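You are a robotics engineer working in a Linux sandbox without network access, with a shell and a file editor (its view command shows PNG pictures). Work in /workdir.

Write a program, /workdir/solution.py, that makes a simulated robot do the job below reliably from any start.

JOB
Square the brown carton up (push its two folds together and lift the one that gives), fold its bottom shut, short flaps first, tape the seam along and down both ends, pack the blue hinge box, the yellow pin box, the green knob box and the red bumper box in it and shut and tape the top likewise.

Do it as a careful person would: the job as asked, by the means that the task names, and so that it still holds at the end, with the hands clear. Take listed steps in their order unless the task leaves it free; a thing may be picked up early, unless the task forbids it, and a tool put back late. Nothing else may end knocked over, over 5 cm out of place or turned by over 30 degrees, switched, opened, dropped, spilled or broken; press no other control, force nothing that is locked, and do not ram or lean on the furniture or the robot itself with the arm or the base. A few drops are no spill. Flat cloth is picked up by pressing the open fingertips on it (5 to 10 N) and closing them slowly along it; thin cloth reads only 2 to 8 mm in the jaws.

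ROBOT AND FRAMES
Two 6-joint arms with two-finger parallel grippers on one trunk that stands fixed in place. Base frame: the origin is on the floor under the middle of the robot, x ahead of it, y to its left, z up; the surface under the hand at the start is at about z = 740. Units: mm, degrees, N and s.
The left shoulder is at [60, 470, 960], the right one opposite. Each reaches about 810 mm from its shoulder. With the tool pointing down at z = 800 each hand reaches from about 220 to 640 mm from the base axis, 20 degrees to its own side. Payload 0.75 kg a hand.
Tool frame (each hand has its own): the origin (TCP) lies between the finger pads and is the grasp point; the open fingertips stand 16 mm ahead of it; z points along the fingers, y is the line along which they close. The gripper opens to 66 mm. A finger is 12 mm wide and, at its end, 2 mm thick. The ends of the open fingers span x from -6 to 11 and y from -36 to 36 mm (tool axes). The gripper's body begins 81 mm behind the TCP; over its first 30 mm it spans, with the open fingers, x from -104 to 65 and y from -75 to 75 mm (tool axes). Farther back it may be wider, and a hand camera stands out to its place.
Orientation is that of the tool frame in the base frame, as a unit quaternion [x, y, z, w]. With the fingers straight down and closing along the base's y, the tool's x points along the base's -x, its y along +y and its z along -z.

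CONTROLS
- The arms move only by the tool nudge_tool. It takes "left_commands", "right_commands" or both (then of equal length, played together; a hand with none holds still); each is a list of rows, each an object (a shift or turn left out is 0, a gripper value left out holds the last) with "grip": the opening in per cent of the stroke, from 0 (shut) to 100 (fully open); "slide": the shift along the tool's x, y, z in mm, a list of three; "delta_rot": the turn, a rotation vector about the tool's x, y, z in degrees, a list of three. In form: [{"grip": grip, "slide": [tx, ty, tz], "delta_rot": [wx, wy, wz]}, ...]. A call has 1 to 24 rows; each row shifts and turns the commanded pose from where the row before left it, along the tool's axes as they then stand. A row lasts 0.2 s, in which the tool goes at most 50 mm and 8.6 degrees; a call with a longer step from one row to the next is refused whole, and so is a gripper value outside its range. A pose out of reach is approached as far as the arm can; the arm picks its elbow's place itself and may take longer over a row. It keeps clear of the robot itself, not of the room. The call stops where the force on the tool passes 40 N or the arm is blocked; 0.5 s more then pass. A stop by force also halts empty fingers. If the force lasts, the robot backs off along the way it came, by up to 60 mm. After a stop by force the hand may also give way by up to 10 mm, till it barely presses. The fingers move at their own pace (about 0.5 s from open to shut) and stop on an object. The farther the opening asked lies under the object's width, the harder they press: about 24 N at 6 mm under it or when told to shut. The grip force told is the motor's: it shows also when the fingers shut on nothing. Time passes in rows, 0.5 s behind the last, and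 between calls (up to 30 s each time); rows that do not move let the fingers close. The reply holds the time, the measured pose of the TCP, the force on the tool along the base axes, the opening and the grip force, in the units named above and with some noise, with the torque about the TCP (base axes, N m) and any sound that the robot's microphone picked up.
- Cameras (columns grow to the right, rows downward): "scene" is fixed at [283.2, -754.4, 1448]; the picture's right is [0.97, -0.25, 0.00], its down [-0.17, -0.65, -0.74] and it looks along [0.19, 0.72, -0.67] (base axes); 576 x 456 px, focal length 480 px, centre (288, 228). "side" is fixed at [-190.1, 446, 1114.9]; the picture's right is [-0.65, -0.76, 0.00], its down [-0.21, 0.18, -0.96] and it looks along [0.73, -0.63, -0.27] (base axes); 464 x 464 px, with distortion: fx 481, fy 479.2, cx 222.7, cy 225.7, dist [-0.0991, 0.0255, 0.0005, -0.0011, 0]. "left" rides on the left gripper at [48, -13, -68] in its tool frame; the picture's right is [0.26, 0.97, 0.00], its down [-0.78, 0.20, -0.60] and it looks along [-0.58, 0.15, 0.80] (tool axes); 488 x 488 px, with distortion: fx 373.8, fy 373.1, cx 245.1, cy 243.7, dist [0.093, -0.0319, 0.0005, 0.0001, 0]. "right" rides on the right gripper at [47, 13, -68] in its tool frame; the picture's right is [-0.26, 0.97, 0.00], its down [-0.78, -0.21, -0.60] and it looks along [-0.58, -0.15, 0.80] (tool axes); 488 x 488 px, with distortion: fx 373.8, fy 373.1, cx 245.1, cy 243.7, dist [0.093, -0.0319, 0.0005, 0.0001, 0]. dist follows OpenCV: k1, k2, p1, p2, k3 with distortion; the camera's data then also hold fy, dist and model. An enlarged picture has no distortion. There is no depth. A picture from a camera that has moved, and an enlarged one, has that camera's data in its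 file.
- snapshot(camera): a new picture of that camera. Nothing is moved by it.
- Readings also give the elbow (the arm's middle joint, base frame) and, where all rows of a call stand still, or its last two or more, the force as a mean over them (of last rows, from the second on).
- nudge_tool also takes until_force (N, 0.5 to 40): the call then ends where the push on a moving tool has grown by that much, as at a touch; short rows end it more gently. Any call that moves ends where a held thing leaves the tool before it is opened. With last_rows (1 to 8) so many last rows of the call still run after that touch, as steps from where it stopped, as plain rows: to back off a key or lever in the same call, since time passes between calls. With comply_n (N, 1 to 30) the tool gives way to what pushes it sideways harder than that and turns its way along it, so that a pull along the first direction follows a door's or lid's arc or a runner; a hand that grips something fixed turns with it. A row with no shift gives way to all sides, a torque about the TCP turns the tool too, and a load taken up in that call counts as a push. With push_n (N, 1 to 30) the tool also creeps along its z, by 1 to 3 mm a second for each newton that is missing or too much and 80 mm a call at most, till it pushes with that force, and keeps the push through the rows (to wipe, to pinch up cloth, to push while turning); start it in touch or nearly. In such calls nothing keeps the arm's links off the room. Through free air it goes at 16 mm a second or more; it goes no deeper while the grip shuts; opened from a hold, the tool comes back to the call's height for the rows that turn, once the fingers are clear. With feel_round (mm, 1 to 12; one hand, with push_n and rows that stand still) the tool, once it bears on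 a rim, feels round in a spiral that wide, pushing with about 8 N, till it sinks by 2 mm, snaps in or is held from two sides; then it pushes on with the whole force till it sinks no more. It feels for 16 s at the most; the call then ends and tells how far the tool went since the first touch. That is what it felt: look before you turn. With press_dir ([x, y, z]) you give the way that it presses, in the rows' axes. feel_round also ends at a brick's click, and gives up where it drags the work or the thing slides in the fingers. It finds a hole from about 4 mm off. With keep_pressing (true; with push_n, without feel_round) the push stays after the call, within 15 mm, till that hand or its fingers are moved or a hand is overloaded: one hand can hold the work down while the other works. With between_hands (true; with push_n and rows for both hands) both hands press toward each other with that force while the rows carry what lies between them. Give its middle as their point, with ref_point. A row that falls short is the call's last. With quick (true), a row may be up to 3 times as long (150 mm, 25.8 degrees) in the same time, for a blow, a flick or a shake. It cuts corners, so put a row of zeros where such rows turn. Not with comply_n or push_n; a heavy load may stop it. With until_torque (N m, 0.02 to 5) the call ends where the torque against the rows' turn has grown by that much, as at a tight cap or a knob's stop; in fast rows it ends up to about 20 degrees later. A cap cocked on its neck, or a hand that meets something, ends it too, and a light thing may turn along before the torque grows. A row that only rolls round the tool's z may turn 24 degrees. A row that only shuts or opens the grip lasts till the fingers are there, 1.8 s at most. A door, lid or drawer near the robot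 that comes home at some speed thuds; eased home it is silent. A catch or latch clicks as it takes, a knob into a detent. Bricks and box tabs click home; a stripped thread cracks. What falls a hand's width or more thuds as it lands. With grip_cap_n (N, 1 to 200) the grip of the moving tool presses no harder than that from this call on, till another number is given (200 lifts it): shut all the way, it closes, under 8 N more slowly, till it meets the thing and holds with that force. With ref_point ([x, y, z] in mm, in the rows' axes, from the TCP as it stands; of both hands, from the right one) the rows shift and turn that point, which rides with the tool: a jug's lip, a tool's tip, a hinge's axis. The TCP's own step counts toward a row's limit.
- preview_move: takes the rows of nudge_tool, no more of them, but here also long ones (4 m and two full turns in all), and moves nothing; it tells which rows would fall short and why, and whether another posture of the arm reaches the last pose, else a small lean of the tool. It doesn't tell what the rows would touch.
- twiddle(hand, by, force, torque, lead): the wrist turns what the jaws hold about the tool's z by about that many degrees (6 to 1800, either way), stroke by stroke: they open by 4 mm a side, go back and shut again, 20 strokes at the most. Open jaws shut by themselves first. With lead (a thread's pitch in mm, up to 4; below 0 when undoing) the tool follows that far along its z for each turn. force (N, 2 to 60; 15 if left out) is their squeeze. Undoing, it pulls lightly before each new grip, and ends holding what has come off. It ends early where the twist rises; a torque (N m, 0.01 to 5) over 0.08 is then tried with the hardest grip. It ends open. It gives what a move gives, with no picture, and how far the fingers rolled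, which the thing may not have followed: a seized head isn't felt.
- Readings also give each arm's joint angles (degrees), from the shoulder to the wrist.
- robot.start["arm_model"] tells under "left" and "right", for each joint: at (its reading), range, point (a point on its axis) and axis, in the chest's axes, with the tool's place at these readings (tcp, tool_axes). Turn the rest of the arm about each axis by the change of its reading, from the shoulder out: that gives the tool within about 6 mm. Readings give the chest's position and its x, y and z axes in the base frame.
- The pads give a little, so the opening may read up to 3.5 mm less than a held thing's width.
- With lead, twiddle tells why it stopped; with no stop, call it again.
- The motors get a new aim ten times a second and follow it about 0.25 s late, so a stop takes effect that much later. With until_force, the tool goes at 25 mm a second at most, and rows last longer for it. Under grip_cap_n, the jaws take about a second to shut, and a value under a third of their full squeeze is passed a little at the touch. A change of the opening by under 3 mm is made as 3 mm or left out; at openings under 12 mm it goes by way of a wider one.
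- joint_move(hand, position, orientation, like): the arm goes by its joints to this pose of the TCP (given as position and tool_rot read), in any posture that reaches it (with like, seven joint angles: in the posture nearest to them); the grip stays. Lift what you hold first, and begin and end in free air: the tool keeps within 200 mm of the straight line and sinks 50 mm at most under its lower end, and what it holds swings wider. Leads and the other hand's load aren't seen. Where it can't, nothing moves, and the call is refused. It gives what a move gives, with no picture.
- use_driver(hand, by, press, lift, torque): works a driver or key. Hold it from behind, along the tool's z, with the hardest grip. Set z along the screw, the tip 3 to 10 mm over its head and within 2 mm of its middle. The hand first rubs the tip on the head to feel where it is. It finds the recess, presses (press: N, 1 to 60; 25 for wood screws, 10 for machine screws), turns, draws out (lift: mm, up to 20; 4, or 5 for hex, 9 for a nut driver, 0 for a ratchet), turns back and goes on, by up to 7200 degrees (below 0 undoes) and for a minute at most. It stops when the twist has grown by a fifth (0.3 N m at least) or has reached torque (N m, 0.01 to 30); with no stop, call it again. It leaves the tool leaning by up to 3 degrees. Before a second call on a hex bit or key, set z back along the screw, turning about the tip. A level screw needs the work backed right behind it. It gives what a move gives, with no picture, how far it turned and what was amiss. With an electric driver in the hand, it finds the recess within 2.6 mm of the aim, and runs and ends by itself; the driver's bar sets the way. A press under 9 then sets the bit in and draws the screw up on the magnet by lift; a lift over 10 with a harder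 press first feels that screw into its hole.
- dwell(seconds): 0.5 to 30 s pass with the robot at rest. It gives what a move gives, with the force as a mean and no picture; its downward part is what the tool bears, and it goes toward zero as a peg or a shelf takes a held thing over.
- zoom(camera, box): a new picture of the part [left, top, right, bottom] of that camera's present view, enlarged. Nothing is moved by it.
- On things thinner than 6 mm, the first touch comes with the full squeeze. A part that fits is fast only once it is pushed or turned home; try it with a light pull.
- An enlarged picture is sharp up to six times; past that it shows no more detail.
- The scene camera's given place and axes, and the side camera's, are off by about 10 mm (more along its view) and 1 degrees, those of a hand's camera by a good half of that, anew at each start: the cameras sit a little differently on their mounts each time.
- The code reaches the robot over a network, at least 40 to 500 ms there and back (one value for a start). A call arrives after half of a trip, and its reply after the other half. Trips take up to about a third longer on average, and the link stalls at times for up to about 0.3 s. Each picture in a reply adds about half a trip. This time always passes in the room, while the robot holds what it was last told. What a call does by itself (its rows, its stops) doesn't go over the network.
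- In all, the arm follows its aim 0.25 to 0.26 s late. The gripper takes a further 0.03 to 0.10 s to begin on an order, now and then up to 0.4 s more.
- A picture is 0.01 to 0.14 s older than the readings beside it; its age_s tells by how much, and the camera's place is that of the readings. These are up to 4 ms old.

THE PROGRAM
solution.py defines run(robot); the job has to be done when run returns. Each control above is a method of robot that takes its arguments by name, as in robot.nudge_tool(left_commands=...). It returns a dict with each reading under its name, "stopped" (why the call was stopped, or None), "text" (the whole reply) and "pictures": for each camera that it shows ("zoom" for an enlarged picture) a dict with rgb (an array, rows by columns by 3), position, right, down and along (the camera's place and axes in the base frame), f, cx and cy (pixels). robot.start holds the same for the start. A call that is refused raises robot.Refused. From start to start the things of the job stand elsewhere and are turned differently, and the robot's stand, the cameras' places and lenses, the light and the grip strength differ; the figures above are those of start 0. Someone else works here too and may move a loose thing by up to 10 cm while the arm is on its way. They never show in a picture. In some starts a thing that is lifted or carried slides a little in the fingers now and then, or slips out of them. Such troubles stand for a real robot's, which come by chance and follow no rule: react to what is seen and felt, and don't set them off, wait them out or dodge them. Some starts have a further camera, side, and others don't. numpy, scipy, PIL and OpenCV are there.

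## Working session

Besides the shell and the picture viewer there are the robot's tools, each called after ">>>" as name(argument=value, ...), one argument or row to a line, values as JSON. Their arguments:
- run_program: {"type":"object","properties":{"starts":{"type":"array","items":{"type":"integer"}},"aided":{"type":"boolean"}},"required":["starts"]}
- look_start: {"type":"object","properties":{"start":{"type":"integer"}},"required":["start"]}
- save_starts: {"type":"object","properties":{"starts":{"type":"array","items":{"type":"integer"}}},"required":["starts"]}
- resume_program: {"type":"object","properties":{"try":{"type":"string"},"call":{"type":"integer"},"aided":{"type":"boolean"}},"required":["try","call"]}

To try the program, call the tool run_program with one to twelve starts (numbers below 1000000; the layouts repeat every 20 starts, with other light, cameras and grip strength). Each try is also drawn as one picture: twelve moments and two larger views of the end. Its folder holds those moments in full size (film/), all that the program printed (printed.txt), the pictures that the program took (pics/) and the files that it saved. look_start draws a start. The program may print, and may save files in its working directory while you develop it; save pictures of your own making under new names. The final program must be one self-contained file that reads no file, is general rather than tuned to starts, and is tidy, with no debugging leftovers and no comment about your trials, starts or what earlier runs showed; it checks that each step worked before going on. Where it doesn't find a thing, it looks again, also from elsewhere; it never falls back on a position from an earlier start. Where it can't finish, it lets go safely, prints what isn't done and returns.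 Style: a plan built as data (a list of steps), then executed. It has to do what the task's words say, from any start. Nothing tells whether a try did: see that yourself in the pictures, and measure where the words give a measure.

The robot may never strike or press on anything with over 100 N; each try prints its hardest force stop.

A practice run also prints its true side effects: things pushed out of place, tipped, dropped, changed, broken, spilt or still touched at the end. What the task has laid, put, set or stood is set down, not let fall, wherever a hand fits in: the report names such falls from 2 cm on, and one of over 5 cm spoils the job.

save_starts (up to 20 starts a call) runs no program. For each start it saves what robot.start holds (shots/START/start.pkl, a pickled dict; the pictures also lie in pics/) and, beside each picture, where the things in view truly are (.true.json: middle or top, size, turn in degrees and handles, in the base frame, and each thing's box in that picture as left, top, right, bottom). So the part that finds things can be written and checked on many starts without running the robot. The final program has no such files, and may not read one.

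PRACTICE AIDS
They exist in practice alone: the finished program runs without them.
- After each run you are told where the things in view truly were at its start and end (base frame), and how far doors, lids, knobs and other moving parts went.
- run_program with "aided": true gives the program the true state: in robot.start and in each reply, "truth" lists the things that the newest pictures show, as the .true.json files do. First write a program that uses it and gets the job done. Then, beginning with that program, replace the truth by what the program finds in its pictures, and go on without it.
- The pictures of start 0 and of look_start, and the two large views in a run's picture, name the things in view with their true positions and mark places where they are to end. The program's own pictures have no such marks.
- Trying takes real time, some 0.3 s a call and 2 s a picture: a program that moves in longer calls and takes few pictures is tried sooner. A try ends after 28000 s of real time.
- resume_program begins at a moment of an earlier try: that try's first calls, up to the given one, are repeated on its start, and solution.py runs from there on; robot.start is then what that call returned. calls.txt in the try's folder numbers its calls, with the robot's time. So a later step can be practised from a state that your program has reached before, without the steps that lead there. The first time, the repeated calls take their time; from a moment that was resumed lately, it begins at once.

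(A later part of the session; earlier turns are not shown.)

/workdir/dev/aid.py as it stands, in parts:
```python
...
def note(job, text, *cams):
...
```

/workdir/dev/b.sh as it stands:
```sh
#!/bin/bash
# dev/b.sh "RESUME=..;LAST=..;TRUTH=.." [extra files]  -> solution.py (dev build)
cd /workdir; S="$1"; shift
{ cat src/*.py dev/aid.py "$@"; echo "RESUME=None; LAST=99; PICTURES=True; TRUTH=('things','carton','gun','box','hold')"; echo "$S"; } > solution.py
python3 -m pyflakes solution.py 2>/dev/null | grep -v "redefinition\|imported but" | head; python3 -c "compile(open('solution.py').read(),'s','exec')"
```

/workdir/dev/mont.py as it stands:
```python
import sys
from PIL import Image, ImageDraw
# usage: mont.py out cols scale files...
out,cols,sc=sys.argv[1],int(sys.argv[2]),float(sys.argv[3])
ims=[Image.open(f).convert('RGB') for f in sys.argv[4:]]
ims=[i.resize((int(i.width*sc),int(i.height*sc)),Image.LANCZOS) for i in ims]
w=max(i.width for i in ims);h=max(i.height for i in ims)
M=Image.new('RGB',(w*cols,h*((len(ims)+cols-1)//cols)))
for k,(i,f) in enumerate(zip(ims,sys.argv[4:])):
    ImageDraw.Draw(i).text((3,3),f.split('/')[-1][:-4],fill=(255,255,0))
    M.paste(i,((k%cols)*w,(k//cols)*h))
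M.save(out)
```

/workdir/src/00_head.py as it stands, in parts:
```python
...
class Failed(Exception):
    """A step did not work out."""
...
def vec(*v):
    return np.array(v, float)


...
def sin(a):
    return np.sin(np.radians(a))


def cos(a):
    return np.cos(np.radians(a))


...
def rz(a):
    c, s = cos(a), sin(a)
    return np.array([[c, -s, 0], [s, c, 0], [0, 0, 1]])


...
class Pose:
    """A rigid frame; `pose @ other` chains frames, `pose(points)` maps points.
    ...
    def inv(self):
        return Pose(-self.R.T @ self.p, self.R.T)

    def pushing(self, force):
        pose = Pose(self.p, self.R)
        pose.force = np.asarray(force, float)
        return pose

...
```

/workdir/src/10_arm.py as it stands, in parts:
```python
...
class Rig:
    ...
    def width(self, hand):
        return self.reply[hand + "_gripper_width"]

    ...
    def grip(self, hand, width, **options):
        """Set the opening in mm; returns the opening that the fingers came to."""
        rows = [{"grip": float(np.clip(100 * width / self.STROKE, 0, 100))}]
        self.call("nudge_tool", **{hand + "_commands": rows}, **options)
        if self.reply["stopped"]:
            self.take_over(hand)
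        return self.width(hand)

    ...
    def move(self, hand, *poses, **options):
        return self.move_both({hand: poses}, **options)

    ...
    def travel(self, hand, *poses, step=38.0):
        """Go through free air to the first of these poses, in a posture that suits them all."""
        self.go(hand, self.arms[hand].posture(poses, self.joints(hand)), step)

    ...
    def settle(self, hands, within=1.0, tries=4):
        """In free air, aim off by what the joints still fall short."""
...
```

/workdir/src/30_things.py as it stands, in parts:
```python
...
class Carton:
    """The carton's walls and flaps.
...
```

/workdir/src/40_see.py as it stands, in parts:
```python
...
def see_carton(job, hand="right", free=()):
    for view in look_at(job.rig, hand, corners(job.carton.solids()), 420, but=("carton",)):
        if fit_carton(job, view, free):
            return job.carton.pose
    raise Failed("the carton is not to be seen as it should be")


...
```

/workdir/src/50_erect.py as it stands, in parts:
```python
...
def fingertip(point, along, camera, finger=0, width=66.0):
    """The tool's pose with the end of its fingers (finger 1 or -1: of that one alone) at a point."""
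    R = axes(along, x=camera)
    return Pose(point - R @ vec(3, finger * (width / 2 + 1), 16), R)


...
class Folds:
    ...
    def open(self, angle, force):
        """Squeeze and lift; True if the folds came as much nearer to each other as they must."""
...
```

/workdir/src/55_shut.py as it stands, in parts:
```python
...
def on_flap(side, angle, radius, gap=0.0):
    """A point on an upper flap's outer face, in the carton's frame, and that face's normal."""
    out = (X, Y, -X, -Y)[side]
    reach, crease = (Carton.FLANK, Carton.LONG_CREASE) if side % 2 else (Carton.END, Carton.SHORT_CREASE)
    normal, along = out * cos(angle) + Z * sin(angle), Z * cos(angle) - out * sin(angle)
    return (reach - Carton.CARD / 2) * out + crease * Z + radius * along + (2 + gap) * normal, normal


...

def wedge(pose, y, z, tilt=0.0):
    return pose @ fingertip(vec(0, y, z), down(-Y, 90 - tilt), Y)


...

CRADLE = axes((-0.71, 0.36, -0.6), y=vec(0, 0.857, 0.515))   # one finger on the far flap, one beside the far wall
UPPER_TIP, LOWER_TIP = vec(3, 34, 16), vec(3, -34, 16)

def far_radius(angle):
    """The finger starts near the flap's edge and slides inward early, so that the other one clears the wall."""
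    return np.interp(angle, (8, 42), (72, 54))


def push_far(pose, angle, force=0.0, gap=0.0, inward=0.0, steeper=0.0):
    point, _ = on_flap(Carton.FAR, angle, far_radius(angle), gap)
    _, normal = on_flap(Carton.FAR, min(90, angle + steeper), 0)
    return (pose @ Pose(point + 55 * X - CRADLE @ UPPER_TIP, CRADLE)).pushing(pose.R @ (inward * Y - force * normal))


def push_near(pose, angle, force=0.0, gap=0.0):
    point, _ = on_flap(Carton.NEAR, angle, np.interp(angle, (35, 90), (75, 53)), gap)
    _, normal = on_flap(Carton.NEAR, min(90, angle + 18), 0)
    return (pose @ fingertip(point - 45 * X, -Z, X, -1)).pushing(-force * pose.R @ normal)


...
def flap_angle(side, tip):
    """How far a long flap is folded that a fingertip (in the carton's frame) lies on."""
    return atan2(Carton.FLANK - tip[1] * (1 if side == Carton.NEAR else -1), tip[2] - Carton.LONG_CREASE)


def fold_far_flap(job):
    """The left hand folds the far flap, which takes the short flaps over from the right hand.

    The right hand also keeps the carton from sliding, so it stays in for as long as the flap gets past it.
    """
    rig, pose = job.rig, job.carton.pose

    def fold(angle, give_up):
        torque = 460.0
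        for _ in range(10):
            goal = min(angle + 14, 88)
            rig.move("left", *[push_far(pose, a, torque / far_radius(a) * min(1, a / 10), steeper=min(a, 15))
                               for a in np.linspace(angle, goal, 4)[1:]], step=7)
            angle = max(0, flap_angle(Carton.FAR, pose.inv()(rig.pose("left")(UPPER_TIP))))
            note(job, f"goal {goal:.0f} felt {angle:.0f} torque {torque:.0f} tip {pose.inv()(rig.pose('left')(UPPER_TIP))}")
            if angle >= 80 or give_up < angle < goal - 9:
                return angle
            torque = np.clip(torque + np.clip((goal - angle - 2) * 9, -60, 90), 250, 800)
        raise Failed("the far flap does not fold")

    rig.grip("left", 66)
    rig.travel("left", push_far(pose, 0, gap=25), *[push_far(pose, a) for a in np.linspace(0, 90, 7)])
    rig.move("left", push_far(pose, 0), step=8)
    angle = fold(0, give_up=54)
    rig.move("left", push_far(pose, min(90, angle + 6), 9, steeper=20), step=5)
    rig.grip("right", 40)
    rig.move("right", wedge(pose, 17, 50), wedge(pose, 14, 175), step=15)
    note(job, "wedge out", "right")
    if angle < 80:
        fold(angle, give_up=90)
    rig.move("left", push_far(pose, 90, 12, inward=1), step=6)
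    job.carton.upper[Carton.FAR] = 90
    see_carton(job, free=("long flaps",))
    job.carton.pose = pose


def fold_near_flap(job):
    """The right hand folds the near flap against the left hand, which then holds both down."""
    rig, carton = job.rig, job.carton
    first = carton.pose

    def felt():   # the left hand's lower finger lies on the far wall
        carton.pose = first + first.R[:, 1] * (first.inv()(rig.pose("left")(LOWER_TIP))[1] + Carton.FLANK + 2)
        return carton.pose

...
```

```bash
cd /workdir; cat dev/shut2.py; for r in 075 076 077; do echo == $r; cat runs/${r}_start5/notes.txt | cut -c1-220 | tail -32; done
```

```text
def wedge(U,z,y=22,tilt=0): return U@fingertip(vec(0,y,z),down(-Y,90-tilt),Y)
def far_push(U,phi,F=0,gap=0,side=0,steep=0):
    p,n=on_flap(-Y,phi,np.interp(phi,(50,90),(72,55)),gap)
    return (U@fingertip(p+X*55,down(-X*0.9+Y,np.interp(phi,(0,90),(33,42))),Z)).pushing(U.R@(-F*on_flap(-Y,min(90,phi+steep),0)[1]+side*Y))
def near_push(U,phi,F=0,gap=0):
    p,n=on_flap(Y,phi,np.interp(phi,(35,90),(75,53)),gap)
    return (U@fingertip(p-X*45,-Z,X,-1)).pushing(-F*U.R@on_flap(Y,min(90,phi+18),0)[1])
def fork(U,phi,r=38):
    p,n=on_flap(Y,phi,r,-2)
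    return U@fingertip(p-X*45,vec(0,sin(phi),-cos(phi)),X)
def say(rig,tag,U,hands=HANDS):
    tell(rig,tag,hands); K=upright(true_carton(rig)[0])
    if 'dry' not in globals(): print('      ',*[f"{h[0]} {K.inv()(rig.pose(h)((3,0,16))).round()} f{(K.R.T@force(rig,h)).round()}" for h in hands],'K',U.inv()(K.p),'%.1f'%wrap(K.yaw-U.yaw),true_carton(rig)[1])

def fold(rig,hand,U,out,push,upto,F=7.,tipat=(3,0,16),other=None,phi=0.):
    for i in range(8):
        goal=min(phi+15,upto+4)
        path=[push(f,F*min(1,f/10)) for f in np.linspace(phi,goal,4)[1:]]
        paths={hand:path}
        if other: paths[other[0]]=[other[1](p.force) for p in path]
        rig.move_both(paths,step=7)
        p=U.inv()(rig.pose(hand)(tipat)); now=atan2(86.7+2-p@out,p[2]-50.6)
        if 'dry' in globals(): now=goal
        else: print(f'     fold goal {goal:.0f} now {now:.0f} r {np.hypot(86.7-p@out,p[2]-50.6):.0f} F {F:.1f}',end=' '); print(*[f"{''.join(w[0] for w in n.split()[:2])}{t['now']:.0f}" for n,t in sorted(things(rig).items()) if 'now' in t and 'flap' in n and 2<abs(t['now'])],U.inv()(true_carton(rig)[0].p))
        if now>=upto-3: return now
        F=float(np.clip(F+np.clip((goal-now-2)*0.15,-1,1.5),4,13))
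        phi=max(now,0)
    raise Failed('flap')
def shut1(rig,entry=56):
    U=upright(true_carton(rig)[0]); furnish(rig,U); rig.grip('right',36); rig.grip('left',0)
    N=[far_push(U,0,0,25)]+[far_push(U,f,6*min(1,f/15)) for f in np.linspace(0,90,13)]
    rig.travel('left',*N); rig.travel('right',wedge(U,175,6,4),wedge(U,20))
    rig.move('right',wedge(U,90,10,4)); rig.move('right',wedge(U,entry,11,4),step=10); rig.grip('right',66); say(rig,'in',U)
    rig.move('right',wedge(U,42,11,4).pushing(-3*Z),wedge(U,33,11,4).pushing(-3*Z),step=5); say(rig,'down',U); rig.grip('right',rig.width('right')+3); say(rig,'wedge',U); checkpoint(rig,'w')
    return U
def shut(rig,U):
    rig.move('left',far_push(U,0),step=8)
    phi=fold(rig,'left',U,-Y,lambda f,F:far_push(U,f,F),48)
    rig.move('left',far_push(U,phi,5,steep=20),step=5); say(rig,'rest',U)
    rig.grip('right',40); rig.move('right',wedge(U,45,14,4),wedge(U,175,14,4),step=15); say(rig,'out',U)
    fold(rig,'left',U,-Y,lambda f,F:far_push(U,f,F,steep=20),86,8,phi=phi)
    rig.move('left',far_push(U,90,14),step=6); say(rig,'flat',U); checkpoint(rig,'f')

VEE=axes((-0.71,0.36,-0.6),y=vec(0,0.857,0.515))
def far_push(U,phi,F=0,gap=0,side=0,steep=0):
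    p,n=on_flap(-Y,phi,np.interp(phi,(45,90),(72,56)),gap)
    return (U@Pose(p+X*55-VEE@vec(3,34,16),VEE)).pushing(U.R@(-F*on_flap(-Y,min(90,phi+steep),0)[1]+side*Y))
def brief(rig,U):
    if 'dry' not in globals(): print(*[f"{''.join(w[0] for w in n.split()[:2])}{t['now']:.0f}" for n,t in sorted(things(rig).items()) if 'now' in t and 'flap' in n and 2<abs(t['now'])],U.inv()(true_carton(rig)[0].p))
def shut(rig,U):
    rig.grip('left',66); N=[far_push(U,0,0,25)]+[far_push(U,f) for f in np.linspace(0,90,7)]
    rig.travel('left',*N); rig.move('left',far_push(U,0),step=8)
    phi=fold(rig,'left',U,-Y,lambda f,F:far_push(U,f,F),48,tipat=(3,34,16))
    rig.move('left',far_push(U,phi,5,steep=20),step=5)
    rig.grip('right',40); rig.move('right',wedge(U,45,14,4),wedge(U,175,14,4),step=15); say(rig,'out',U)
    fold(rig,'left',U,-Y,lambda f,F:far_push(U,f,F,steep=20),82,8,phi=phi,tipat=(3,34,16))
    rig.move('left',far_push(U,90,11,0,1),step=6); say(rig,'flat',U); checkpoint(rig,'f')
def near(rig,U):
    def felt():
        dy=U.inv()(rig.pose('left')((3,-34,16)))[1]+90.5
        print('   felt %.1f'%dy,end=' '); return U+U.R[:,1]*dy
    V=felt()
    furnish(rig,V-Z*42,(126,91,95)); rig.blocks['flap']=(V+V.R@vec(0,87,90),vec(120,3,46))
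    F=[near_push(V,0,0,22)+Z*50,near_push(V,0,0,22)]+[near_push(V,f) for f in np.linspace(0,90,7)]
    rig.grip('right',66); rig.travel('right',*F); rig.move('right',*F[1:3],step=10)
    phi,force=0,6.
    for i in range(12):
        goal=min(phi+15,90); path=[near_push(V,f,force*min(1,f/10)) for f in np.linspace(phi,goal,4)[1:]]
        rig.move_both({'right':path,'left':[far_push(U,90,11,0,1.5-p.force@U.R[:,1]) for p in path]},step=7)
        V=felt(); p=V.inv()(rig.pose('right')((3,-34,16))); phi=atan2(88.7-p[1],p[2]-50.6)
        if 'dry' in globals(): phi=goal
        print(f'goal {goal:.0f} now {phi:.0f} r {np.hypot(86.7-p[1],p[2]-50.6):.0f} F {force:.1f}',end=' '); brief(rig,U)
        if phi>=80: break
        force=float(np.clip(force+np.clip((goal-phi-3)*0.1,-1,1),5,11)); phi=max(phi,0)
    rig.move_both({'right':[near_push(V,90,16)],'left':[far_push(U,90,8,0,1)]},step=5); say(rig,'near',U); V=felt()
    del rig.blocks['flap']
    rig.move('left',far_push(V,90),far_push(V,90,0,25)-V.R[:,1]*20,far_push(V,90,0,60)-V.R[:,1]*20,step=10); say(rig,'free',U)
    rig.travel("left",hold(V,50,35),hold(V,45)); rig.move("left",hold(V,45,8),hold(V,45),hold(V,45,0,18),step=6)
    rig.move('right',near_push(V,90),near_push(V,90,0,50),step=10); say(rig,'held',U); say_carton(rig)
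== 075
   #180 text: ['stops so far: 1,the hardest at 40 N']
#180 goal 86 felt 90 force 7.0 Le[-7,-1,-6] f[4,-5,-6] w66 Re[1,-2,5] f[-1,1,-4] w39 | d[-2,53,0] r[0,0,14] k2 u[74,-1,88,17]
   #181 text: ['stops so far: 1,the hardest at 40 N']
-- 08.ck call 182 34s [352,-224,876] yaw143 k2 u[74,-1,88,17]
== 8 fold the bottom's near flap
   #183 text: ['stops so far: 1,the hardest at 40 N']
   #184 text: ['stops so far: 1,the hardest at 40 N']
   #185 text: ['stops so far: 1,the hardest at 40 N']
   #186 text: ['stops so far: 1,the hardest at 40 N']
#186 goal 15 felt 34 force 6.0 Le[-36,-8,-29] f[0,-1,-2] w66 Re[1,3,1] f[1,1,-3] w66 | d[-2,36,0] r[0,0,19] k2 u[74,-1,88,17]
   #187 text: ['stops so far: 1,the hardest at 40 N']
#187 goal 49 felt 42 force 5.0 Le[-27,-3,-31] f[-2,5,3] w66 Re[-1,1,0] f[0,0,-3] w66 | d[-3,36,0] r[0,0,22] k2 u[74,-1,88,17]
   #188 text: ['stops so far: 1,the hardest at 40 N']
#188 goal 57 felt 53 force 5.4 Le[-22,-1,-30] f[-2,4,1] w66 Re[-1,0,1] f[0,0,-5] w66 | d[-5,32,3] r[2,0,25] k2 u[74,-1,88,16]
   #189 text: ['stops so far: 1,the hardest at 40 N']
#189 goal 68 felt 64 force 5.5 Le[-18,1,-30] f[-1,3,-3] w66 Re[-1,0,1] f[-1,-1,-4] w66 | d[-7,31,6] r[4,1,28] k2 u[73,-1,88,15]
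   #190 text: ['stops so far: 1,the hardest at 40 N']
#190 goal 79 felt 77 force 5.6 Le[-16,3,-31] f[0,1,-2] w66 Re[-2,0,0] f[0,0,-4] w66 | d[-8,31,8] r[5,1,29] k2 u[73,-1,88,15]
   #191 text: ['stops so far: 1,the hardest at 40 N']
#191 goal 90 felt 88 force 5.5 Le[-15,3,-30] f[-1,3,-3] w66 Re[-2,1,-1] f[-1,-1,-3] w66 | d[-16,16,0] r[0,0,40] k2 u[73,-1,88,15]
   #192 text: ['stops so far: 1,the hardest at 40 N']
   #193 text: ['stops so far: 1,the hardest at 40 N']
#193 left off Le[-1,0,-1] f[1,-1,1] w66 Re[-4,-1,-10] f[-2,-2,-5] w66 | d[-18,19,0] r[0,0,41] k2 u[73,-1,93,15]
   #194 text: ['stops so far: 1,the hardest at 40 N']
   #195 text: ['stops so far: 1,the hardest at 40 N']
   #196 text: ['stops so far: 1,the hardest at 40 N']
   #197 text: ['stops so far: 1,the hardest at 40 N']
   #198 text: ['stops so far: 1,the hardest at 40 N']
   #199 text: ['stops so far: 1,the hardest at 40 N']
#201 see carton Le[-7,12,-50] f[0,0,-4] w66 Re[-2,0,6] f[1,1,-3] w66 | d[-52,12,0] r[0,0,71] k2 u[73,-1,90,15]
FAILED 8 fold the bottom's near flap at #201: the long flaps do not lie flat
#201 failed Le[-7,12,-50] f[0,0,-4] w66 Re[-2,0,6] f[1,1,-3] w66 | d[0,0,0] r[0,0,0] k2 u[73,-1,90,15]
== 076
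== 6 hold the bottom's short flaps flat
#172 wedged Re[3,1,4] f[-2,-2,-4] w58 | d[0,0,0] r[0,0,0] k2 u[90,-1,89,0]
-- 07.ck call 173 17s [393,-188,876] yaw130 k2 u[90,-1,89,0]
== 7 fold the bottom's far flap
#177 goal 14 felt 18 force 7.0 Le[-5,-1,-1] f[-2,-7,-5] w65 Re[1,-1,4] f[2,2,-7] w58 | d[-1,3,1] r[0,0,1] k2 u[91,-1,89,15]
#178 goal 32 felt 30 force 6.2 Le[0,2,0] f[-7,2,-4] w65 Re[0,-2,4] f[2,2,-6] w58 | d[-1,4,0] r[0,0,1] k2 u[91,-1,89,28]
#179 goal 44 felt 44 force 6.0 Le[-1,1,-1] f[-6,2,-4] w65 Re[0,-2,4] f[3,2,-7] w58 | d[-1,4,0] r[0,0,1] k2 u[91,-1,89,42]
#180 goal 58 felt 54 force 5.8 Le[6,5,-1] f[-5,2,-4] w66 Re[0,-2,4] f[3,2,-7] w58 | d[-1,4,0] r[0,0,1] k2 u[91,-1,89,52]
#181 goal 68 felt 54 force 6.2 Le[19,12,1] f[-3,-2,-9] w66 Re[0,-2,4] f[2,2,-6] w58 | d[-1,4,0] r[0,0,1] k2 u[91,-1,89,52]
#182 goal 68 felt 54 force 7.7 Le[20,12,0] f[-3,-3,-11] w65 Re[0,-2,4] f[2,2,-6] w58 | d[-1,4,0] r[0,0,1] k2 u[91,-1,89,52]
#183 goal 68 felt 55 force 9.2 Le[22,14,-2] f[-4,-2,-13] w65 Re[0,-2,4] f[2,2,-6] w58 | d[-1,4,0] r[0,0,1] k2 u[91,-1,89,52]
#184 goal 69 felt 55 force 10.7 Le[26,16,-4] f[-6,-1,-11] w65 Re[0,-2,3] f[2,2,-6] w58 | d[-1,4,0] r[0,0,1] k2 u[91,-1,89,52]
#185 goal 69 felt 55 force 12.2 Le[27,19,-6] f[-4,-5,-13] w65 Re[0,-2,3] f[2,2,-6] w58 | d[-1,4,0] r[0,0,1] k2 u[91,-1,89,52]
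#186 goal 69 felt 56 force 13.0 Le[29,21,-8] f[-2,-8,-17] w65 Re[0,-2,4] f[2,2,-6] w58 | d[-1,4,0] r[0,0,1] k2 u[91,-1,89,52]
FAILED 7 fold the bottom's far flap at #186: the far flap does not fold
#186 failed Le[29,21,-8] f[-2,-8,-17] w65 Re[0,-2,4] f[2,2,-6] w58 | d[-1,4,0] r[0,0,1] k2 u[91,-1,89,52]
== 077
== 7 fold the bottom's far flap
#177 goal 14 felt 16 torque 460 tip [ 57.1 -68.5 118.7] Le[-4,-1,1] f[-2,-6,-4] w65 Re[1,-1,4] f[2,2,-7] w58 | d[0,2,0] r[0,0,1] k2 u[91,-1,89,15]
#178 goal 30 felt 25 torque 421 tip [ 55.4 -62.3 106.1] Le[3,3,2] f[-2,-6,-10] w65 Re[1,-1,4] f[2,2,-7] w58 | d[-1,3,0] r[0,0,1] k2 u[91,-1,89,24]
#179 goal 39 felt 37 torque 449 tip [ 55.  -57.5  92.2] Le[3,3,-3] f[-2,-7,-11] w65 Re[1,-1,4] f[2,2,-6] w58 | d[-1,3,0] r[0,0,1] k2 u[91,-1,89,34]
#180 goal 51 felt 41 torque 454 tip [ 53.9 -58.7  84.9] Le[9,8,-1] f[-3,-6,-7] w65 Re[1,-2,4] f[2,2,-7] w58 | d[-1,3,0] r[0,0,1] k2 u[91,-1,89,39]
#181 goal 55 felt 46 torque 523 tip [ 54.6 -59.4  79. ] Le[11,10,-4] f[-3,-7,-12] w66 Re[1,-2,4] f[2,2,-7] w58 | d[-1,3,0] r[0,0,1] k2 u[91,-1,89,44]
#182 goal 60 felt 52 torque 589 tip [ 53.1 -60.   72.6] Le[15,11,-7] f[-3,-6,-12] w65 Re[0,-2,4] f[2,2,-6] w58 | d[-1,4,0] r[0,0,1] k2 u[91,-1,89,50]
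#183 goal 66 felt 56 torque 637 tip [ 51.  -62.7  68.3] Le[20,13,-6] f[-7,-1,-7] w65 Re[0,-2,4] f[2,1,-5] w58 | d[-1,4,0] r[0,0,1] k2 u[91,-1,89,52]
#186 wedge out Le[-5,0,-10] f[2,-6,-4] w66 Re[3,-1,3] f[-3,-2,-1] w40 | d[-1,41,0] r[0,0,9] k2 u[73,-1,87,14]
#188 goal 70 felt 86 torque 460 tip [ 60.2 -35.2  54. ] Le[-4,3,-17] f[-1,0,-3] w66 Re[3,-1,3] f[-3,-2,-1] w40 | d[-1,45,0] r[0,0,9] k2 u[73,-1,87,14]
#193 see carton Le[-5,0,-2] f[-2,2,-12] w66 Re[-2,0,5] f[3,1,-7] w66 | d[-4,51,0] r[0,0,9] k2 u[73,-1,87,14]
-- 08.ck call 194 49s [356,-224,876] yaw139 k2 u[73,-1,87,14]
== 8 fold the bottom's near flap
#198 goal 15 felt 26 force 6.0 Le[-18,-8,-3] f[-7,6,-9] w66 Re[1,2,3] f[1,1,-4] w65 | d[5,52,0] r[0,0,5] k2 u[73,-1,86,10]
#199 goal 41 felt 43 force 5.0 Le[-26,-4,-28] f[-2,3,0] w66 Re[1,2,2] f[2,1,-7] w66 | d[-14,34,0] r[0,0,18] k1 u[73,-1,79,10]
#200 goal 58 felt 53 force 5.0 Le[-22,-2,-29] f[0,1,-1] w66 Re[0,0,2] f[2,2,-7] w65 | d[-15,33,4] r[3,0,20] k0 u[73,-1,78,9]
#201 goal 68 felt 64 force 5.1 Le[-19,0,-29] f[0,2,-2] w66 Re[-1,-1,1] f[1,1,-6] w65 | d[-17,31,7] r[5,1,22] k0 u[73,-1,78,9]
#202 goal 79 felt 75 force 5.2 Le[-17,1,-30] f[-3,8,4] w66 Re[-1,-1,2] f[1,1,-6] w65 | d[-18,31,9] r[6,1,23] k1 u[73,-1,78,10]
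#203 goal 90 felt 87 force 5.3 Le[-17,1,-30] f[-3,7,3] w66 Re[-1,0,1] f[1,1,-6] w66 | d[-18,30,9] r[6,1,24] k1 u[73,-1,87,11]
#205 left off Le[0,1,-3] f[0,0,1] w66 Re[-3,-1,-9] f[-3,-2,-5] w66 | d[-19,30,9] r[6,1,24] k2 u[73,-1,95,12]
#212 see carton Le[5,2,20] f[7,-17,-29] w66 Re[-3,-1,5] f[2,1,-5] w66 | d[-22,29,9] r[7,2,27] k2 u[75,-1,87,14]
FAILED 8 fold the bottom's near flap at #212: the long flaps do not lie flat
#212 failed Le[5,2,20] f[7,-17,-29] w66 Re[-3,-1,5] f[2,1,-5] w66 | d[0,0,0] r[7,0,0] k2 u[75,-1,87,14]
```

```bash
cd /workdir; python3 - <<'EOF'
import re
p='src/55_shut.py'; s=open(p).read()
a=s.index('def wedge(pose'); b=s.index('CRADLE = axes')
s=s[:a]+'''def wedge(job, z):
    """The right hand, fingers down, between the short flaps' edges and beside the far flap's sweep."""
    def pose(z, twist):
        return job.carton.pose @ fingertip(vec(0, 38, z), -Z, rz(twist) @ -Y)

    room = job.rig.arms["right"].room
    return pose(z, max(range(-12, 13, 2), key=lambda t: min(5, room([pose(175, t), pose(20, t)])) - abs(t) / 20))


def wedge_short_flaps(job):
    """The right hand's jaws open between the short flaps' edges and take them down flat."""
    rig = job.rig
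    angle = job.carton.upper[[Carton.LEFT, Carton.RIGHT]].mean()
    depth = 2 + (Carton.END - Carton.CARD / 2 - Carton.FLAP * sin(angle) - 34.5) / 0.445   # the fingers taper
    entry, end = Carton.SHORT_CREASE + Carton.FLAP * cos(angle) - depth, Carton.SHORT_CREASE - 2 - depth
    rig.grip("right", 36)
    rig.travel("right", wedge(job, 175), wedge(job, 20))
    rig.move("right", wedge(job, 100))
    rig.settle(["right"], 1.5)
    rig.move("right", wedge(job, entry), step=10)
    rig.grip("right", 66)
    rig.move("right", *[wedge(job, z).pushing(-3 * Z) for z in (min(entry, end + 9), end)], step=5)
    rig.grip("right", rig.width("right") + 3)
    job.carton.upper[[Carton.LEFT, Carton.RIGHT]] = 90
    note(job, "wedged")


'''+s[b:]
a=s.index('def far_radius'); b=s.index('def push_near')
s=s[:a]+'''def far_radius(angle):
    """The finger starts near the flap's edge and slides inward, so that the other one clears the wall."""
    return np.interp(angle, (20, 55, 85), (72, 61, 55))


def push_far(pose, angle, force=0.0, gap=0.0, inward=0.0):
    point, _ = on_flap(Carton.FAR, angle, far_radius(angle), gap)
    _, normal = on_flap(Carton.FAR, angle - np.interp(angle, (10, 30, 75, 90), (0, 6, 6, 0)), 0)
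    return (pose @ Pose(point + 55 * X - CRADLE @ UPPER_TIP, CRADLE)).pushing(pose.R @ (inward * Y - force * normal))


'''+s[b:]
a=s.index('def fold_far_flap'); b=s.index('def fold_near_flap')
s=s[:a]+'''def fold_far_flap(job):
    """The left hand folds the far flap, while the right hand keeps the carton from sliding."""
    rig, pose = job.rig, job.carton.pose
    rig.grip("left", 66)
    rig.travel("left", push_far(pose, 0, gap=25), *[push_far(pose, a) for a in np.linspace(0, 90, 7)])
    rig.move("left", push_far(pose, 0), step=8)
    angle, torque = 0.0, 460.0
    for _ in range(14):
        goal = min(angle + 12, 88)
        rig.move("left", *[push_far(pose, a, torque / far_radius(a) * min(1, a / 10))
                           for a in np.linspace(angle, goal, 4)[1:]], step=7)
        angle = max(0, flap_angle(Carton.FAR, pose.inv()(rig.pose("left")(UPPER_TIP))))
        note(job, f"goal {goal:.0f} felt {angle:.0f} torque {torque:.0f} tip {pose.inv()(rig.pose('left')(UPPER_TIP))}")
        if angle >= 80:
            break
        torque = np.clip(torque + np.clip((goal - angle - 1) * 12, -60, 90), 250, 850)
    else:
        raise Failed("the far flap does not fold")
    rig.move("left", push_far(pose, 90, 12, inward=1), step=6)
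    rig.grip("right", 40)
    rig.move("right", wedge(job, 55), wedge(job, 175), step=15)
    note(job, "wedge out", "right")
    job.carton.upper[Carton.FAR] = 90
    see_carton(job, free=("long flaps",))
    if job.carton.upper[Carton.FAR] < 75:
        raise Failed("the far flap does not stay down")
    job.carton.pose = pose


'''+s[b:]
open(p,'w').write(s)
EOF
cat dev/dry.py | head -70; dev/b.sh "LAST=99"; python3 dev/dry.py 5 2>&1 | tail -45
```

```text
"""kinematics-only run: python3 dev/dry.py START ['RESUME=..'] """
import sys,os
dry=None
exec(open('/workdir/dev/off.py').read())
n=int(sys.argv[1]); exec(' '.join(sys.argv[2:]))
import json
class Dry:
    Refused=ZeroDivisionError
    def __init__(s):
        s.start=pickle.load(open(f'/workdir/shots/{n}/start.pkl','rb')); s.rig=None
        s.start['truth']=[t for f in glob.glob(f'/workdir/shots/{n}/pics/*.true.json') for t in json.load(open(f))['things']]
    def snapshot(s,camera): return s.start
    def any(s,**kw):
        r=dict(s.rig.reply); r['stopped']=None; r['text']=''
        for h in HANDS:
            a=s.rig.arms[h]; q=s.rig.aim[h]
            if kw.get('hand')==h: q=np.delete(kw['like'],2)*a.mirror
            P=a.tool(q); r[h+'_position']=P.p; r[h+'_tool_rot']=Rotation.from_matrix(P.R).as_quat()
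            r[h+'_joint angles']=np.insert(q*a.mirror,2,0)
            for row in kw.get(h+'_commands',[]):
                if 'grip' in row:
                    w=row['grip']*0.66; was=r[h+'_gripper_width']
                    r[h+'_gripper_width']=w if w or not(was==50 or was in(63,66) and kw.get('grip_cap_n')==14) else 22 if was==50 else 47
        return r
    def __getattr__(s,n): return s.any
dry=Dry(); _init=Rig.__init__
def init(s,r): _init(s,r); dry.rig=s
Rig.__init__=init
fit_joint_zeros=lambda rig,views:{'a':999}
M={}; _cmd=Rig.command
def _c(s,h,q,f):
    m=M.setdefault(h,[99,99,99,'',0]); m[0]=min(m[0],s.arms[h].margin(q)); m[1]=min(m[1],abs(q[4])); m[4]+=1
    c=s.clearance(h,q,but=('carton','table'))[0]
    if c<m[2]: m[2]=c; m[3]=max(s.blocks,key=lambda k:k not in('carton','table') and s.clearance(h,q,but=('carton','table',k))[0]-c+1e-6*(k=='stand'))
    return _cmd(s,h,q,f)
Rig.command=_c
T0=[time.time()]
def dry_tell(job,tag):
    print(f'{tag[:34]:34}',*[f'{h[0]}: n{m[4]} m{m[0]:.0f} s{m[1]:.0f} c{m[2]:.0f} {m[3][:5] if m[2]<25 else ""};' for h,m in M.items()],f'{time.time()-T0[0]:.0f}s'); M.clear(); T0[0]=time.time()
run(dry)
0 set the arms and find the things l: n129 m8 s43 c99 ; r: n116 m17 s33 c99 ; 0s
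1 slide the flat carton within rea r: n98 m14 s30 c27 ; 1s
2 square the carton up             r: n132 m17 s38 c35 ; l: n91 m7 s30 c3 yello; 1s
3 stand it bottom up               l: n96 m10 s1 c27 ; r: n73 m9 s89 c1 gun; 1s
4 fold the bottom's short flaps    l: n77 m21 s45 c99 ; r: n56 m33 s51 c99 ; 0s
5 turn the carton for taping       r: n56 m33 s78 c99 ; 0s
6 hold the bottom's short flaps fl r: n28 m6 s67 c99 ; 0s
7 fold the bottom's far flap       l: n52 m9 s23 c34 ; r: n16 m6 s69 c46 ; 0s
8 fold the bottom's near flap      r: n82 m23 s74 c43 ; l: n67 m8 s1 c39 ; 1s
9 take the tape gun                r: n94 m22 s26 c-8 gun; 1s
10 tape the bottom's first end     r: n27 m59 s49 c65 ; l: n13 m26 s29 c99 ; 0s
11 tape the bottom's seam          r: n38 m65 s42 c32 ; l: n30 m23 s1 c54 ; 0s
12 tape the bottom's last end      r: n74 m32 s42 c22 stand; l: n43 m28 s54 c22 stand; 0s
13 put the tape gun back           r: n105 m29 s26 c59 ; 1s
14 check the bottom's tape         r: n9 m34 s69 c99 ; l: n32 m41 s53 c99 ; 0s
15 lay the carton on its side      l: n105 m16 s2 c15 stand; r: n93 m5 s94 c12 gun; 1s
16 stand it on its bottom          r: n74 m10 s48 c43 ; 1s
17 bring the carton into place     0s
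18 fetch the blue hinge box        l: n64 m31 s37 c2 blue ; 1s
19 pack the blue hinge box         r: n78 m15 s32 c2 blue ; 0s
20 fetch the yellow pin box        l: n69 m29 s36 c3 yello; 0s
21 pack the yellow pin box         r: n69 m15 s55 c3 yello; 0s
22 fetch the green knob box        l: n73 m26 s37 c3 green; 0s
23 pack the green knob box         r: n73 m23 s57 c3 green; 0s
24 fetch the red bumper box        l: n88 m18 s10 c3 red b; 0s
25 pack the red bumper box         r: n72 m15 s29 c4 red b; 0s
26 look at the packed carton       r: n6 m46 s78 c99 ; 0s
27 fold the top's short flaps      l: n111 m12 s21 c64 ; r: n84 m19 s70 c43 ; 1s
28 hold the top's short flaps flat r: n22 m7 s52 c99 ; 0s
29 fold the top's far flap         l: n52 m21 s19 c31 ; r: n15 m7 s54 c50 ; 0s
30 fold the top's near flap        r: n64 m26 s60 c43 ; l: n57 m18 s1 c31 ; 1s
31 take the tape gun               r: n95 m22 s16 c-8 gun; 1s
32 tape the top's first end        r: n27 m56 s40 c31 ; l: n13 m18 s23 c49 ; 0s
33 tape the top's seam             r: n38 m58 s26 c32 ; l: n27 m16 s3 c49 ; 0s
34 tape the top's last end         r: n74 m28 s27 c22 stand; l: n43 m16 s52 c22 stand; 0s
35 put the tape gun back           r: n109 m29 s16 c25 leafl; 1s
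36 check the top's tape            r: n9 m39 s69 c99 ; l: n22 m41 s72 c99 ; 0s
ran to the end 501 [406, -260, 747] yaw73 k-88 u[0, 90, 90, 0]
```

```bash
cd /workdir; dev/b.sh "RESUME='075_start5/06';LAST=18"
```

```text
(no output)
```

>>> resume_program(
  try="075_start5",
  call=161,
  aided=true,
)

```text
start 5: the program ran to its end; ended at 422 s after 59 calls; force stops 0; side effects: spares carton back bottom is still touched; spares carton front bottom is still touched; picture: runs/078_start5/film.png
truly, at the start (base frame, mm): brown carton middle [431.0, -179.0, 742.0], turned -107.0 degrees; blue hinge box middle [412.0, 192.0, 769.0], turned -97.0 degrees; brown carton inside top [388.0, -166.0, 828.0], turned -107.0 degrees; yellow pin box middle [397.0, 78.0, 764.0], turned -97.0 degrees; green knob box middle [502.0, 181.0, 769.0], turned -97.0 degrees; red bumper box middle [487.0, 66.0, 761.0], turned -97.0 degrees; brown carton left bottom flap middle [356.0, -119.0, 749.0], turned to 0.0 degrees (shut 90.0, open 0.0); brown carton front bottom flap middle [341.0, -151.0, 742.0], turned to 0.0 degrees (shut 90.0, open 0.0); spares board middle [450.0, 132.0, 744.0], turned -97.0 degrees; brown carton left wall middle [441.0, -146.0, 749.0], turned to 2.0 degrees (shut 90.0, open 0.0); brown carton back bottom flap middle [291.0, -314.0, 752.0], turned to 0.0 degrees (shut 90.0, open 0.0); brown carton back wall middle [381.0, -342.0, 752.0], turned to 178.0 degrees (shut 90.0, open 0.0); brown carton left top flap middle [527.0, -173.0, 749.0], turned to 0.0 degrees (shut 90.0, open 0.0); brown carton right bottom flap middle [284.0, -348.0, 745.0], turned to -0.0 degrees (shut 90.0, open 0.0); brown carton front top flap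 middle [521.0, -207.0, 742.0], turned to 0.0 degrees (shut 90.0, open 0.0); brown carton right wall middle [370.0, -375.0, 745.0], turned to 2.0 degrees (shut 90.0, open 0.0)
truly, at the end (base frame, mm): brown carton middle [320.0, -246.0, 876.0], turned -50.0 degrees; blue hinge box middle [412.0, 192.0, 769.0], turned -97.0 degrees; brown carton inside top [386.0, -190.0, 921.0], turned -50.0 degrees; yellow pin box middle [397.0, 78.0, 764.0], turned -97.0 degrees; green knob box middle [502.0, 181.0, 769.0], turned -97.0 degrees; red bumper box middle [487.0, 66.0, 761.0], turned -97.0 degrees; brown carton left bottom flap middle [336.0, -133.0, 923.0], turned to 90.0 degrees (shut 90.0, open 0.0); brown carton front bottom flap middle [353.0, -218.0, 927.0], turned to 90.3 degrees (shut 90.0, open 0.0); brown carton back bottom flap middle [423.0, -167.0, 927.0], turned to 90.3 degrees (shut 90.0, open 0.0); brown carton left wall middle [310.0, -99.0, 876.0], turned to 88.0 degrees (shut 90.0, open 0.0); brown carton back wall middle [456.0, -139.0, 876.0], turned to 92.0 degrees (shut 90.0, open 0.0); brown carton right bottom flap middle [440.0, -252.0, 923.0], turned to 90.0 degrees (shut 90.0, open 0.0); brown carton left top flap middle [310.0, -99.0, 786.0], turned to 0.0 degrees (shut 90.0, open 0.0); brown carton front top flap middle [322.0, -244.0, 783.0], turned to 3.4 degrees (shut 90.0, open 0.0); brown carton right wall middle [467.0, -286.0, 876.0], turned to 88.0 degrees (shut 90.0, open 0.0); brown carton right top flap middle [466.0, -286.0, 786.0], turned to -0.0 degrees (shut 90.0, open 0.0)
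truly, parts that move: brown carton left bottom flap turns from 90 (shut) to 0 (open) degrees: 0 at the start, 0 to 93.9 on the way, 90 at the end; brown carton front bottom flap turns from 90 (shut) to 0 (open) degrees: 0 at the start, -0.9 to 90.3 on the way, 90.3 at the end; brown carton left wall turns from 90 (shut) to 0 (open) degrees: 2 at the start, 2 to 88 on the way, 88 at the end; brown carton back bottom flap turns from 90 (shut) to 0 (open) degrees: 0 at the start, -0.9 to 90.4 on the way, 90.3 at the end; brown carton back wall turns from 90 (shut) to 0 (open) degrees: 178 at the start, 92 to 178 on the way, 92 at the end; brown carton left top flap turns from 90 (shut) to 0 (open) degrees: 0 at the start, 0 to 0 on the way, 0 at the end; brown carton right bottom flap turns from 90 (shut) to 0 (open) degrees: -0 at the start, -0 to 93.8 on the way, 90 at the end; brown carton front top flap turns from 90 (shut) to 0 (open) degrees: 0 at the start, -1.6 to 7.5 on the way, 3.4 at the end
FAILED 9 take the tape gun at #220: the tape gun is not to be seen
```

```bash
cd /workdir; cat $(ls -d runs/*/|tail -1)notes.txt | cut -c1-230
```

```text
== 6 hold the bottom's short flaps flat
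#169 wedged Re[2,1,4] f[-3,-3,-6] w54 | d[0,-3,0] r[0,0,0] k2 u[88,-1,88,-1]
-- 07.ck call 170 14s [394,-187,876] yaw130 k2 u[89,-1,89,-1]
== 7 fold the bottom's far flap
#174 goal 12 felt 16 torque 460 tip [ 55.9 -69.2 119.3] Le[-4,-2,-2] f[-5,-2,-2] w65 Re[-2,-3,-3] f[2,1,-5] w54 | d[0,2,1] r[-1,0,1] k2 u[93,-1,93,14]
#175 goal 28 felt 24 torque 404 tip [ 55.1 -59.2 115.7] Le[2,2,2] f[-5,-3,-4] w65 Re[-2,-4,-3] f[2,2,-5] w54 | d[-1,4,0] r[0,0,1] k2 u[93,-1,93,22]
#176 goal 36 felt 35 torque 433 tip [ 55.2 -47.5 109.5] Le[-2,-1,3] f[-9,5,-2] w65 Re[-3,-4,-4] f[2,2,-4] w54 | d[-1,4,0] r[0,0,1] k2 u[93,-1,93,33]
#177 goal 47 felt 49 torque 438 tip [ 56.3 -35.7  96.1] Le[-6,-3,0] f[-4,-1,-5] w66 Re[-3,-4,-4] f[2,2,-3] w54 | d[-1,4,0] r[0,0,1] k2 u[94,-1,94,48]
#178 goal 61 felt 62 torque 397 tip [ 57.1 -27.5  83.1] Le[-7,-4,2] f[0,-4,-8] w66 Re[-3,-4,-4] f[1,1,-2] w54 | d[-1,4,0] r[0,0,1] k2 u[94,-1,94,62]
#179 goal 74 felt 74 torque 377 tip [ 56.5 -27.4  68.6] Le[-5,-2,0] f[-1,-1,-7] w66 Re[-3,-4,-4] f[0,1,-1] w54 | d[-1,4,0] r[0,0,1] k2 u[94,-1,94,75]
#180 goal 86 felt 84 torque 370 tip [ 56.9 -27.6  56.9] Le[-5,-1,0] f[-3,5,-6] w66 Re[-2,-3,-5] f[0,1,-1] w54 | d[-1,3,0] r[0,0,1] k2 u[94,-1,94,86]
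#183 wedge out Le[-4,-1,0] f[-2,4,-12] w66 Re[2,-1,0] f[0,1,-4] w40 | d[-1,3,0] r[0,0,1] k2 u[90,-1,90,90]
#188 see carton Le[-4,-1,0] f[-3,4,-12] w66 Re[-4,0,7] f[2,0,-5] w66 | d[-1,3,0] r[0,0,1] k2 u[90,-1,90,90]
-- 08.ck call 189 51s [390,-191,876] yaw130 k2 u[90,-1,90,90]
== 8 fold the bottom's near flap
#194 goal 15 felt 15 force 6.0 Le[-5,-2,0] f[-8,3,-14] w66 Re[-1,0,2] f[2,3,-3] w66 | d[-1,-2,0] r[0,0,1] k2 u[90,15,90,90]
#195 goal 30 felt 28 force 5.7 Le[-6,-2,0] f[-6,2,-12] w66 Re[-2,0,2] f[3,3,-5] w66 | d[-1,-2,0] r[0,0,1] k2 u[90,28,90,90]
#196 goal 43 felt 41 force 5.6 Le[-6,-2,0] f[-3,-1,-13] w66 Re[0,2,5] f[0,0,-7] w66 | d[-1,-2,0] r[0,0,1] k2 u[90,41,90,90]
#197 goal 56 felt 53 force 5.5 Le[-6,-2,0] f[-2,0,-13] w66 Re[1,2,5] f[-1,-1,-8] w66 | d[-1,-2,0] r[0,0,1] k2 u[90,53,90,90]
#198 goal 68 felt 63 force 5.5 Le[-6,-3,0] f[-2,3,-14] w66 Re[-1,1,5] f[0,0,-8] w66 | d[-1,-2,0] r[0,0,1] k2 u[90,63,90,90]
#199 goal 78 felt 73 force 5.7 Le[-7,-3,0] f[-2,4,-14] w66 Re[0,2,5] f[-2,-1,-7] w65 | d[-1,-2,0] r[0,0,1] k2 u[90,72,90,90]
#200 goal 88 felt 82 force 5.9 Le[-7,-3,0] f[-1,3,-17] w66 Re[0,3,5] f[-2,-2,-9] w65 | d[-1,-2,0] r[0,0,1] k2 u[90,81,90,90]
#202 left off Le[-1,-1,-3] f[-1,3,5] w66 Re[-2,1,-4] f[-4,-3,-9] w65 | d[-1,-1,0] r[0,0,0] k2 u[90,90,90,90]
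#210 see carton Le[-3,-1,1] f[0,1,-20] w66 Re[-3,-1,4] f[2,2,-6] w66 | d[-1,-7,0] r[0,0,0] k2 u[90,90,90,90]
-- 09.ck call 211 73s [388,-192,876] yaw130 k2 u[90,90,90,90]
== 9 take the tape gun
   gun None
   gun None
   gun None
FAILED 9 take the tape gun at #220: the tape gun is not to be seen
#220 failed Le[-2,0,1] f[1,-1,-20] w66 Re[0,0,5] f[-2,0,-3] w66 | d[0,0,0] r[0,0,0] k2 u[90,90,90,90]
```

```bash
cd /workdir; ls runs/078_start5/pics | tail; cat dev/off.py | head -40; python3 dev/mont.py tmp/m.png 3 0.8 $(ls runs/078_start5/pics/*.png | tail -6)
```

```text
230_right.json
230_right.png
254_right.json
254_right.png
258_right.json
258_right.png
261_right.json
261_right.png
264_right.json
264_right.png
import glob,sys,os
for f in sorted(glob.glob('/workdir/src/*.py'))+['/workdir/dev/aid.py']: exec(compile(open(f).read(),f,'exec'))
RESUME=None; LAST=99; PICTURES=True; TRUTH=('things','carton','gun','box','hold')
from PIL import Image
def ortho(v,z,x0,x1,y0,y1,res=1.0,grid=50,F=None):
    xs=np.arange(x1,x0,-res); ys=np.arange(y1,y0,-res)
    P=np.stack([*np.meshgrid(xs,ys,indexing='ij'),np.full((len(xs),len(ys)),z)],-1)
    u=v.pixels(P if F is None else F(P)).astype(np.float32); im=cv2.remap(v.rgb,u[...,0],u[...,1],cv2.INTER_CUBIC)
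    if grid:
        for x in range(-(-x0//grid)*grid,x1,grid):
            r=int((x1-x)/res); im[min(r,len(xs)-1),::3]=(0,255,255); cv2.putText(im,str(x),(0,r),0,.35,(255,255,255))
        for y in range(-(-y0//grid)*grid,y1,grid):
            c=int((y1-y)/res); im[::3,min(c,len(ys)-1)]=(0,255,255); cv2.putText(im,str(y),(c,10),0,.35,(255,255,255))
    return im
def show(ims,cols=None,name='a',scale=1,labels=None):
    ims=[cv2.resize(i,None,fx=scale,fy=scale,interpolation=cv2.INTER_AREA if scale<1 else cv2.INTER_CUBIC) for i in ims]
    for i,l in zip(ims,labels or []): cv2.putText(i,str(l),(2,12),0,.42,(255,255,0))
    cols=cols or len(ims); h=max(i.shape[0] for i in ims); w=max(i.shape[1] for i in ims)
    M=np.zeros((h*(-(-len(ims)//cols)),w*cols,3),np.uint8)
    for k,i in enumerate(ims): M[k//cols*h:k//cols*h+i.shape[0],k%cols*w:k%cols*w+i.shape[1]]=i
    Image.fromarray(M).save(f'/workdir/tmp/{name}.png')
```

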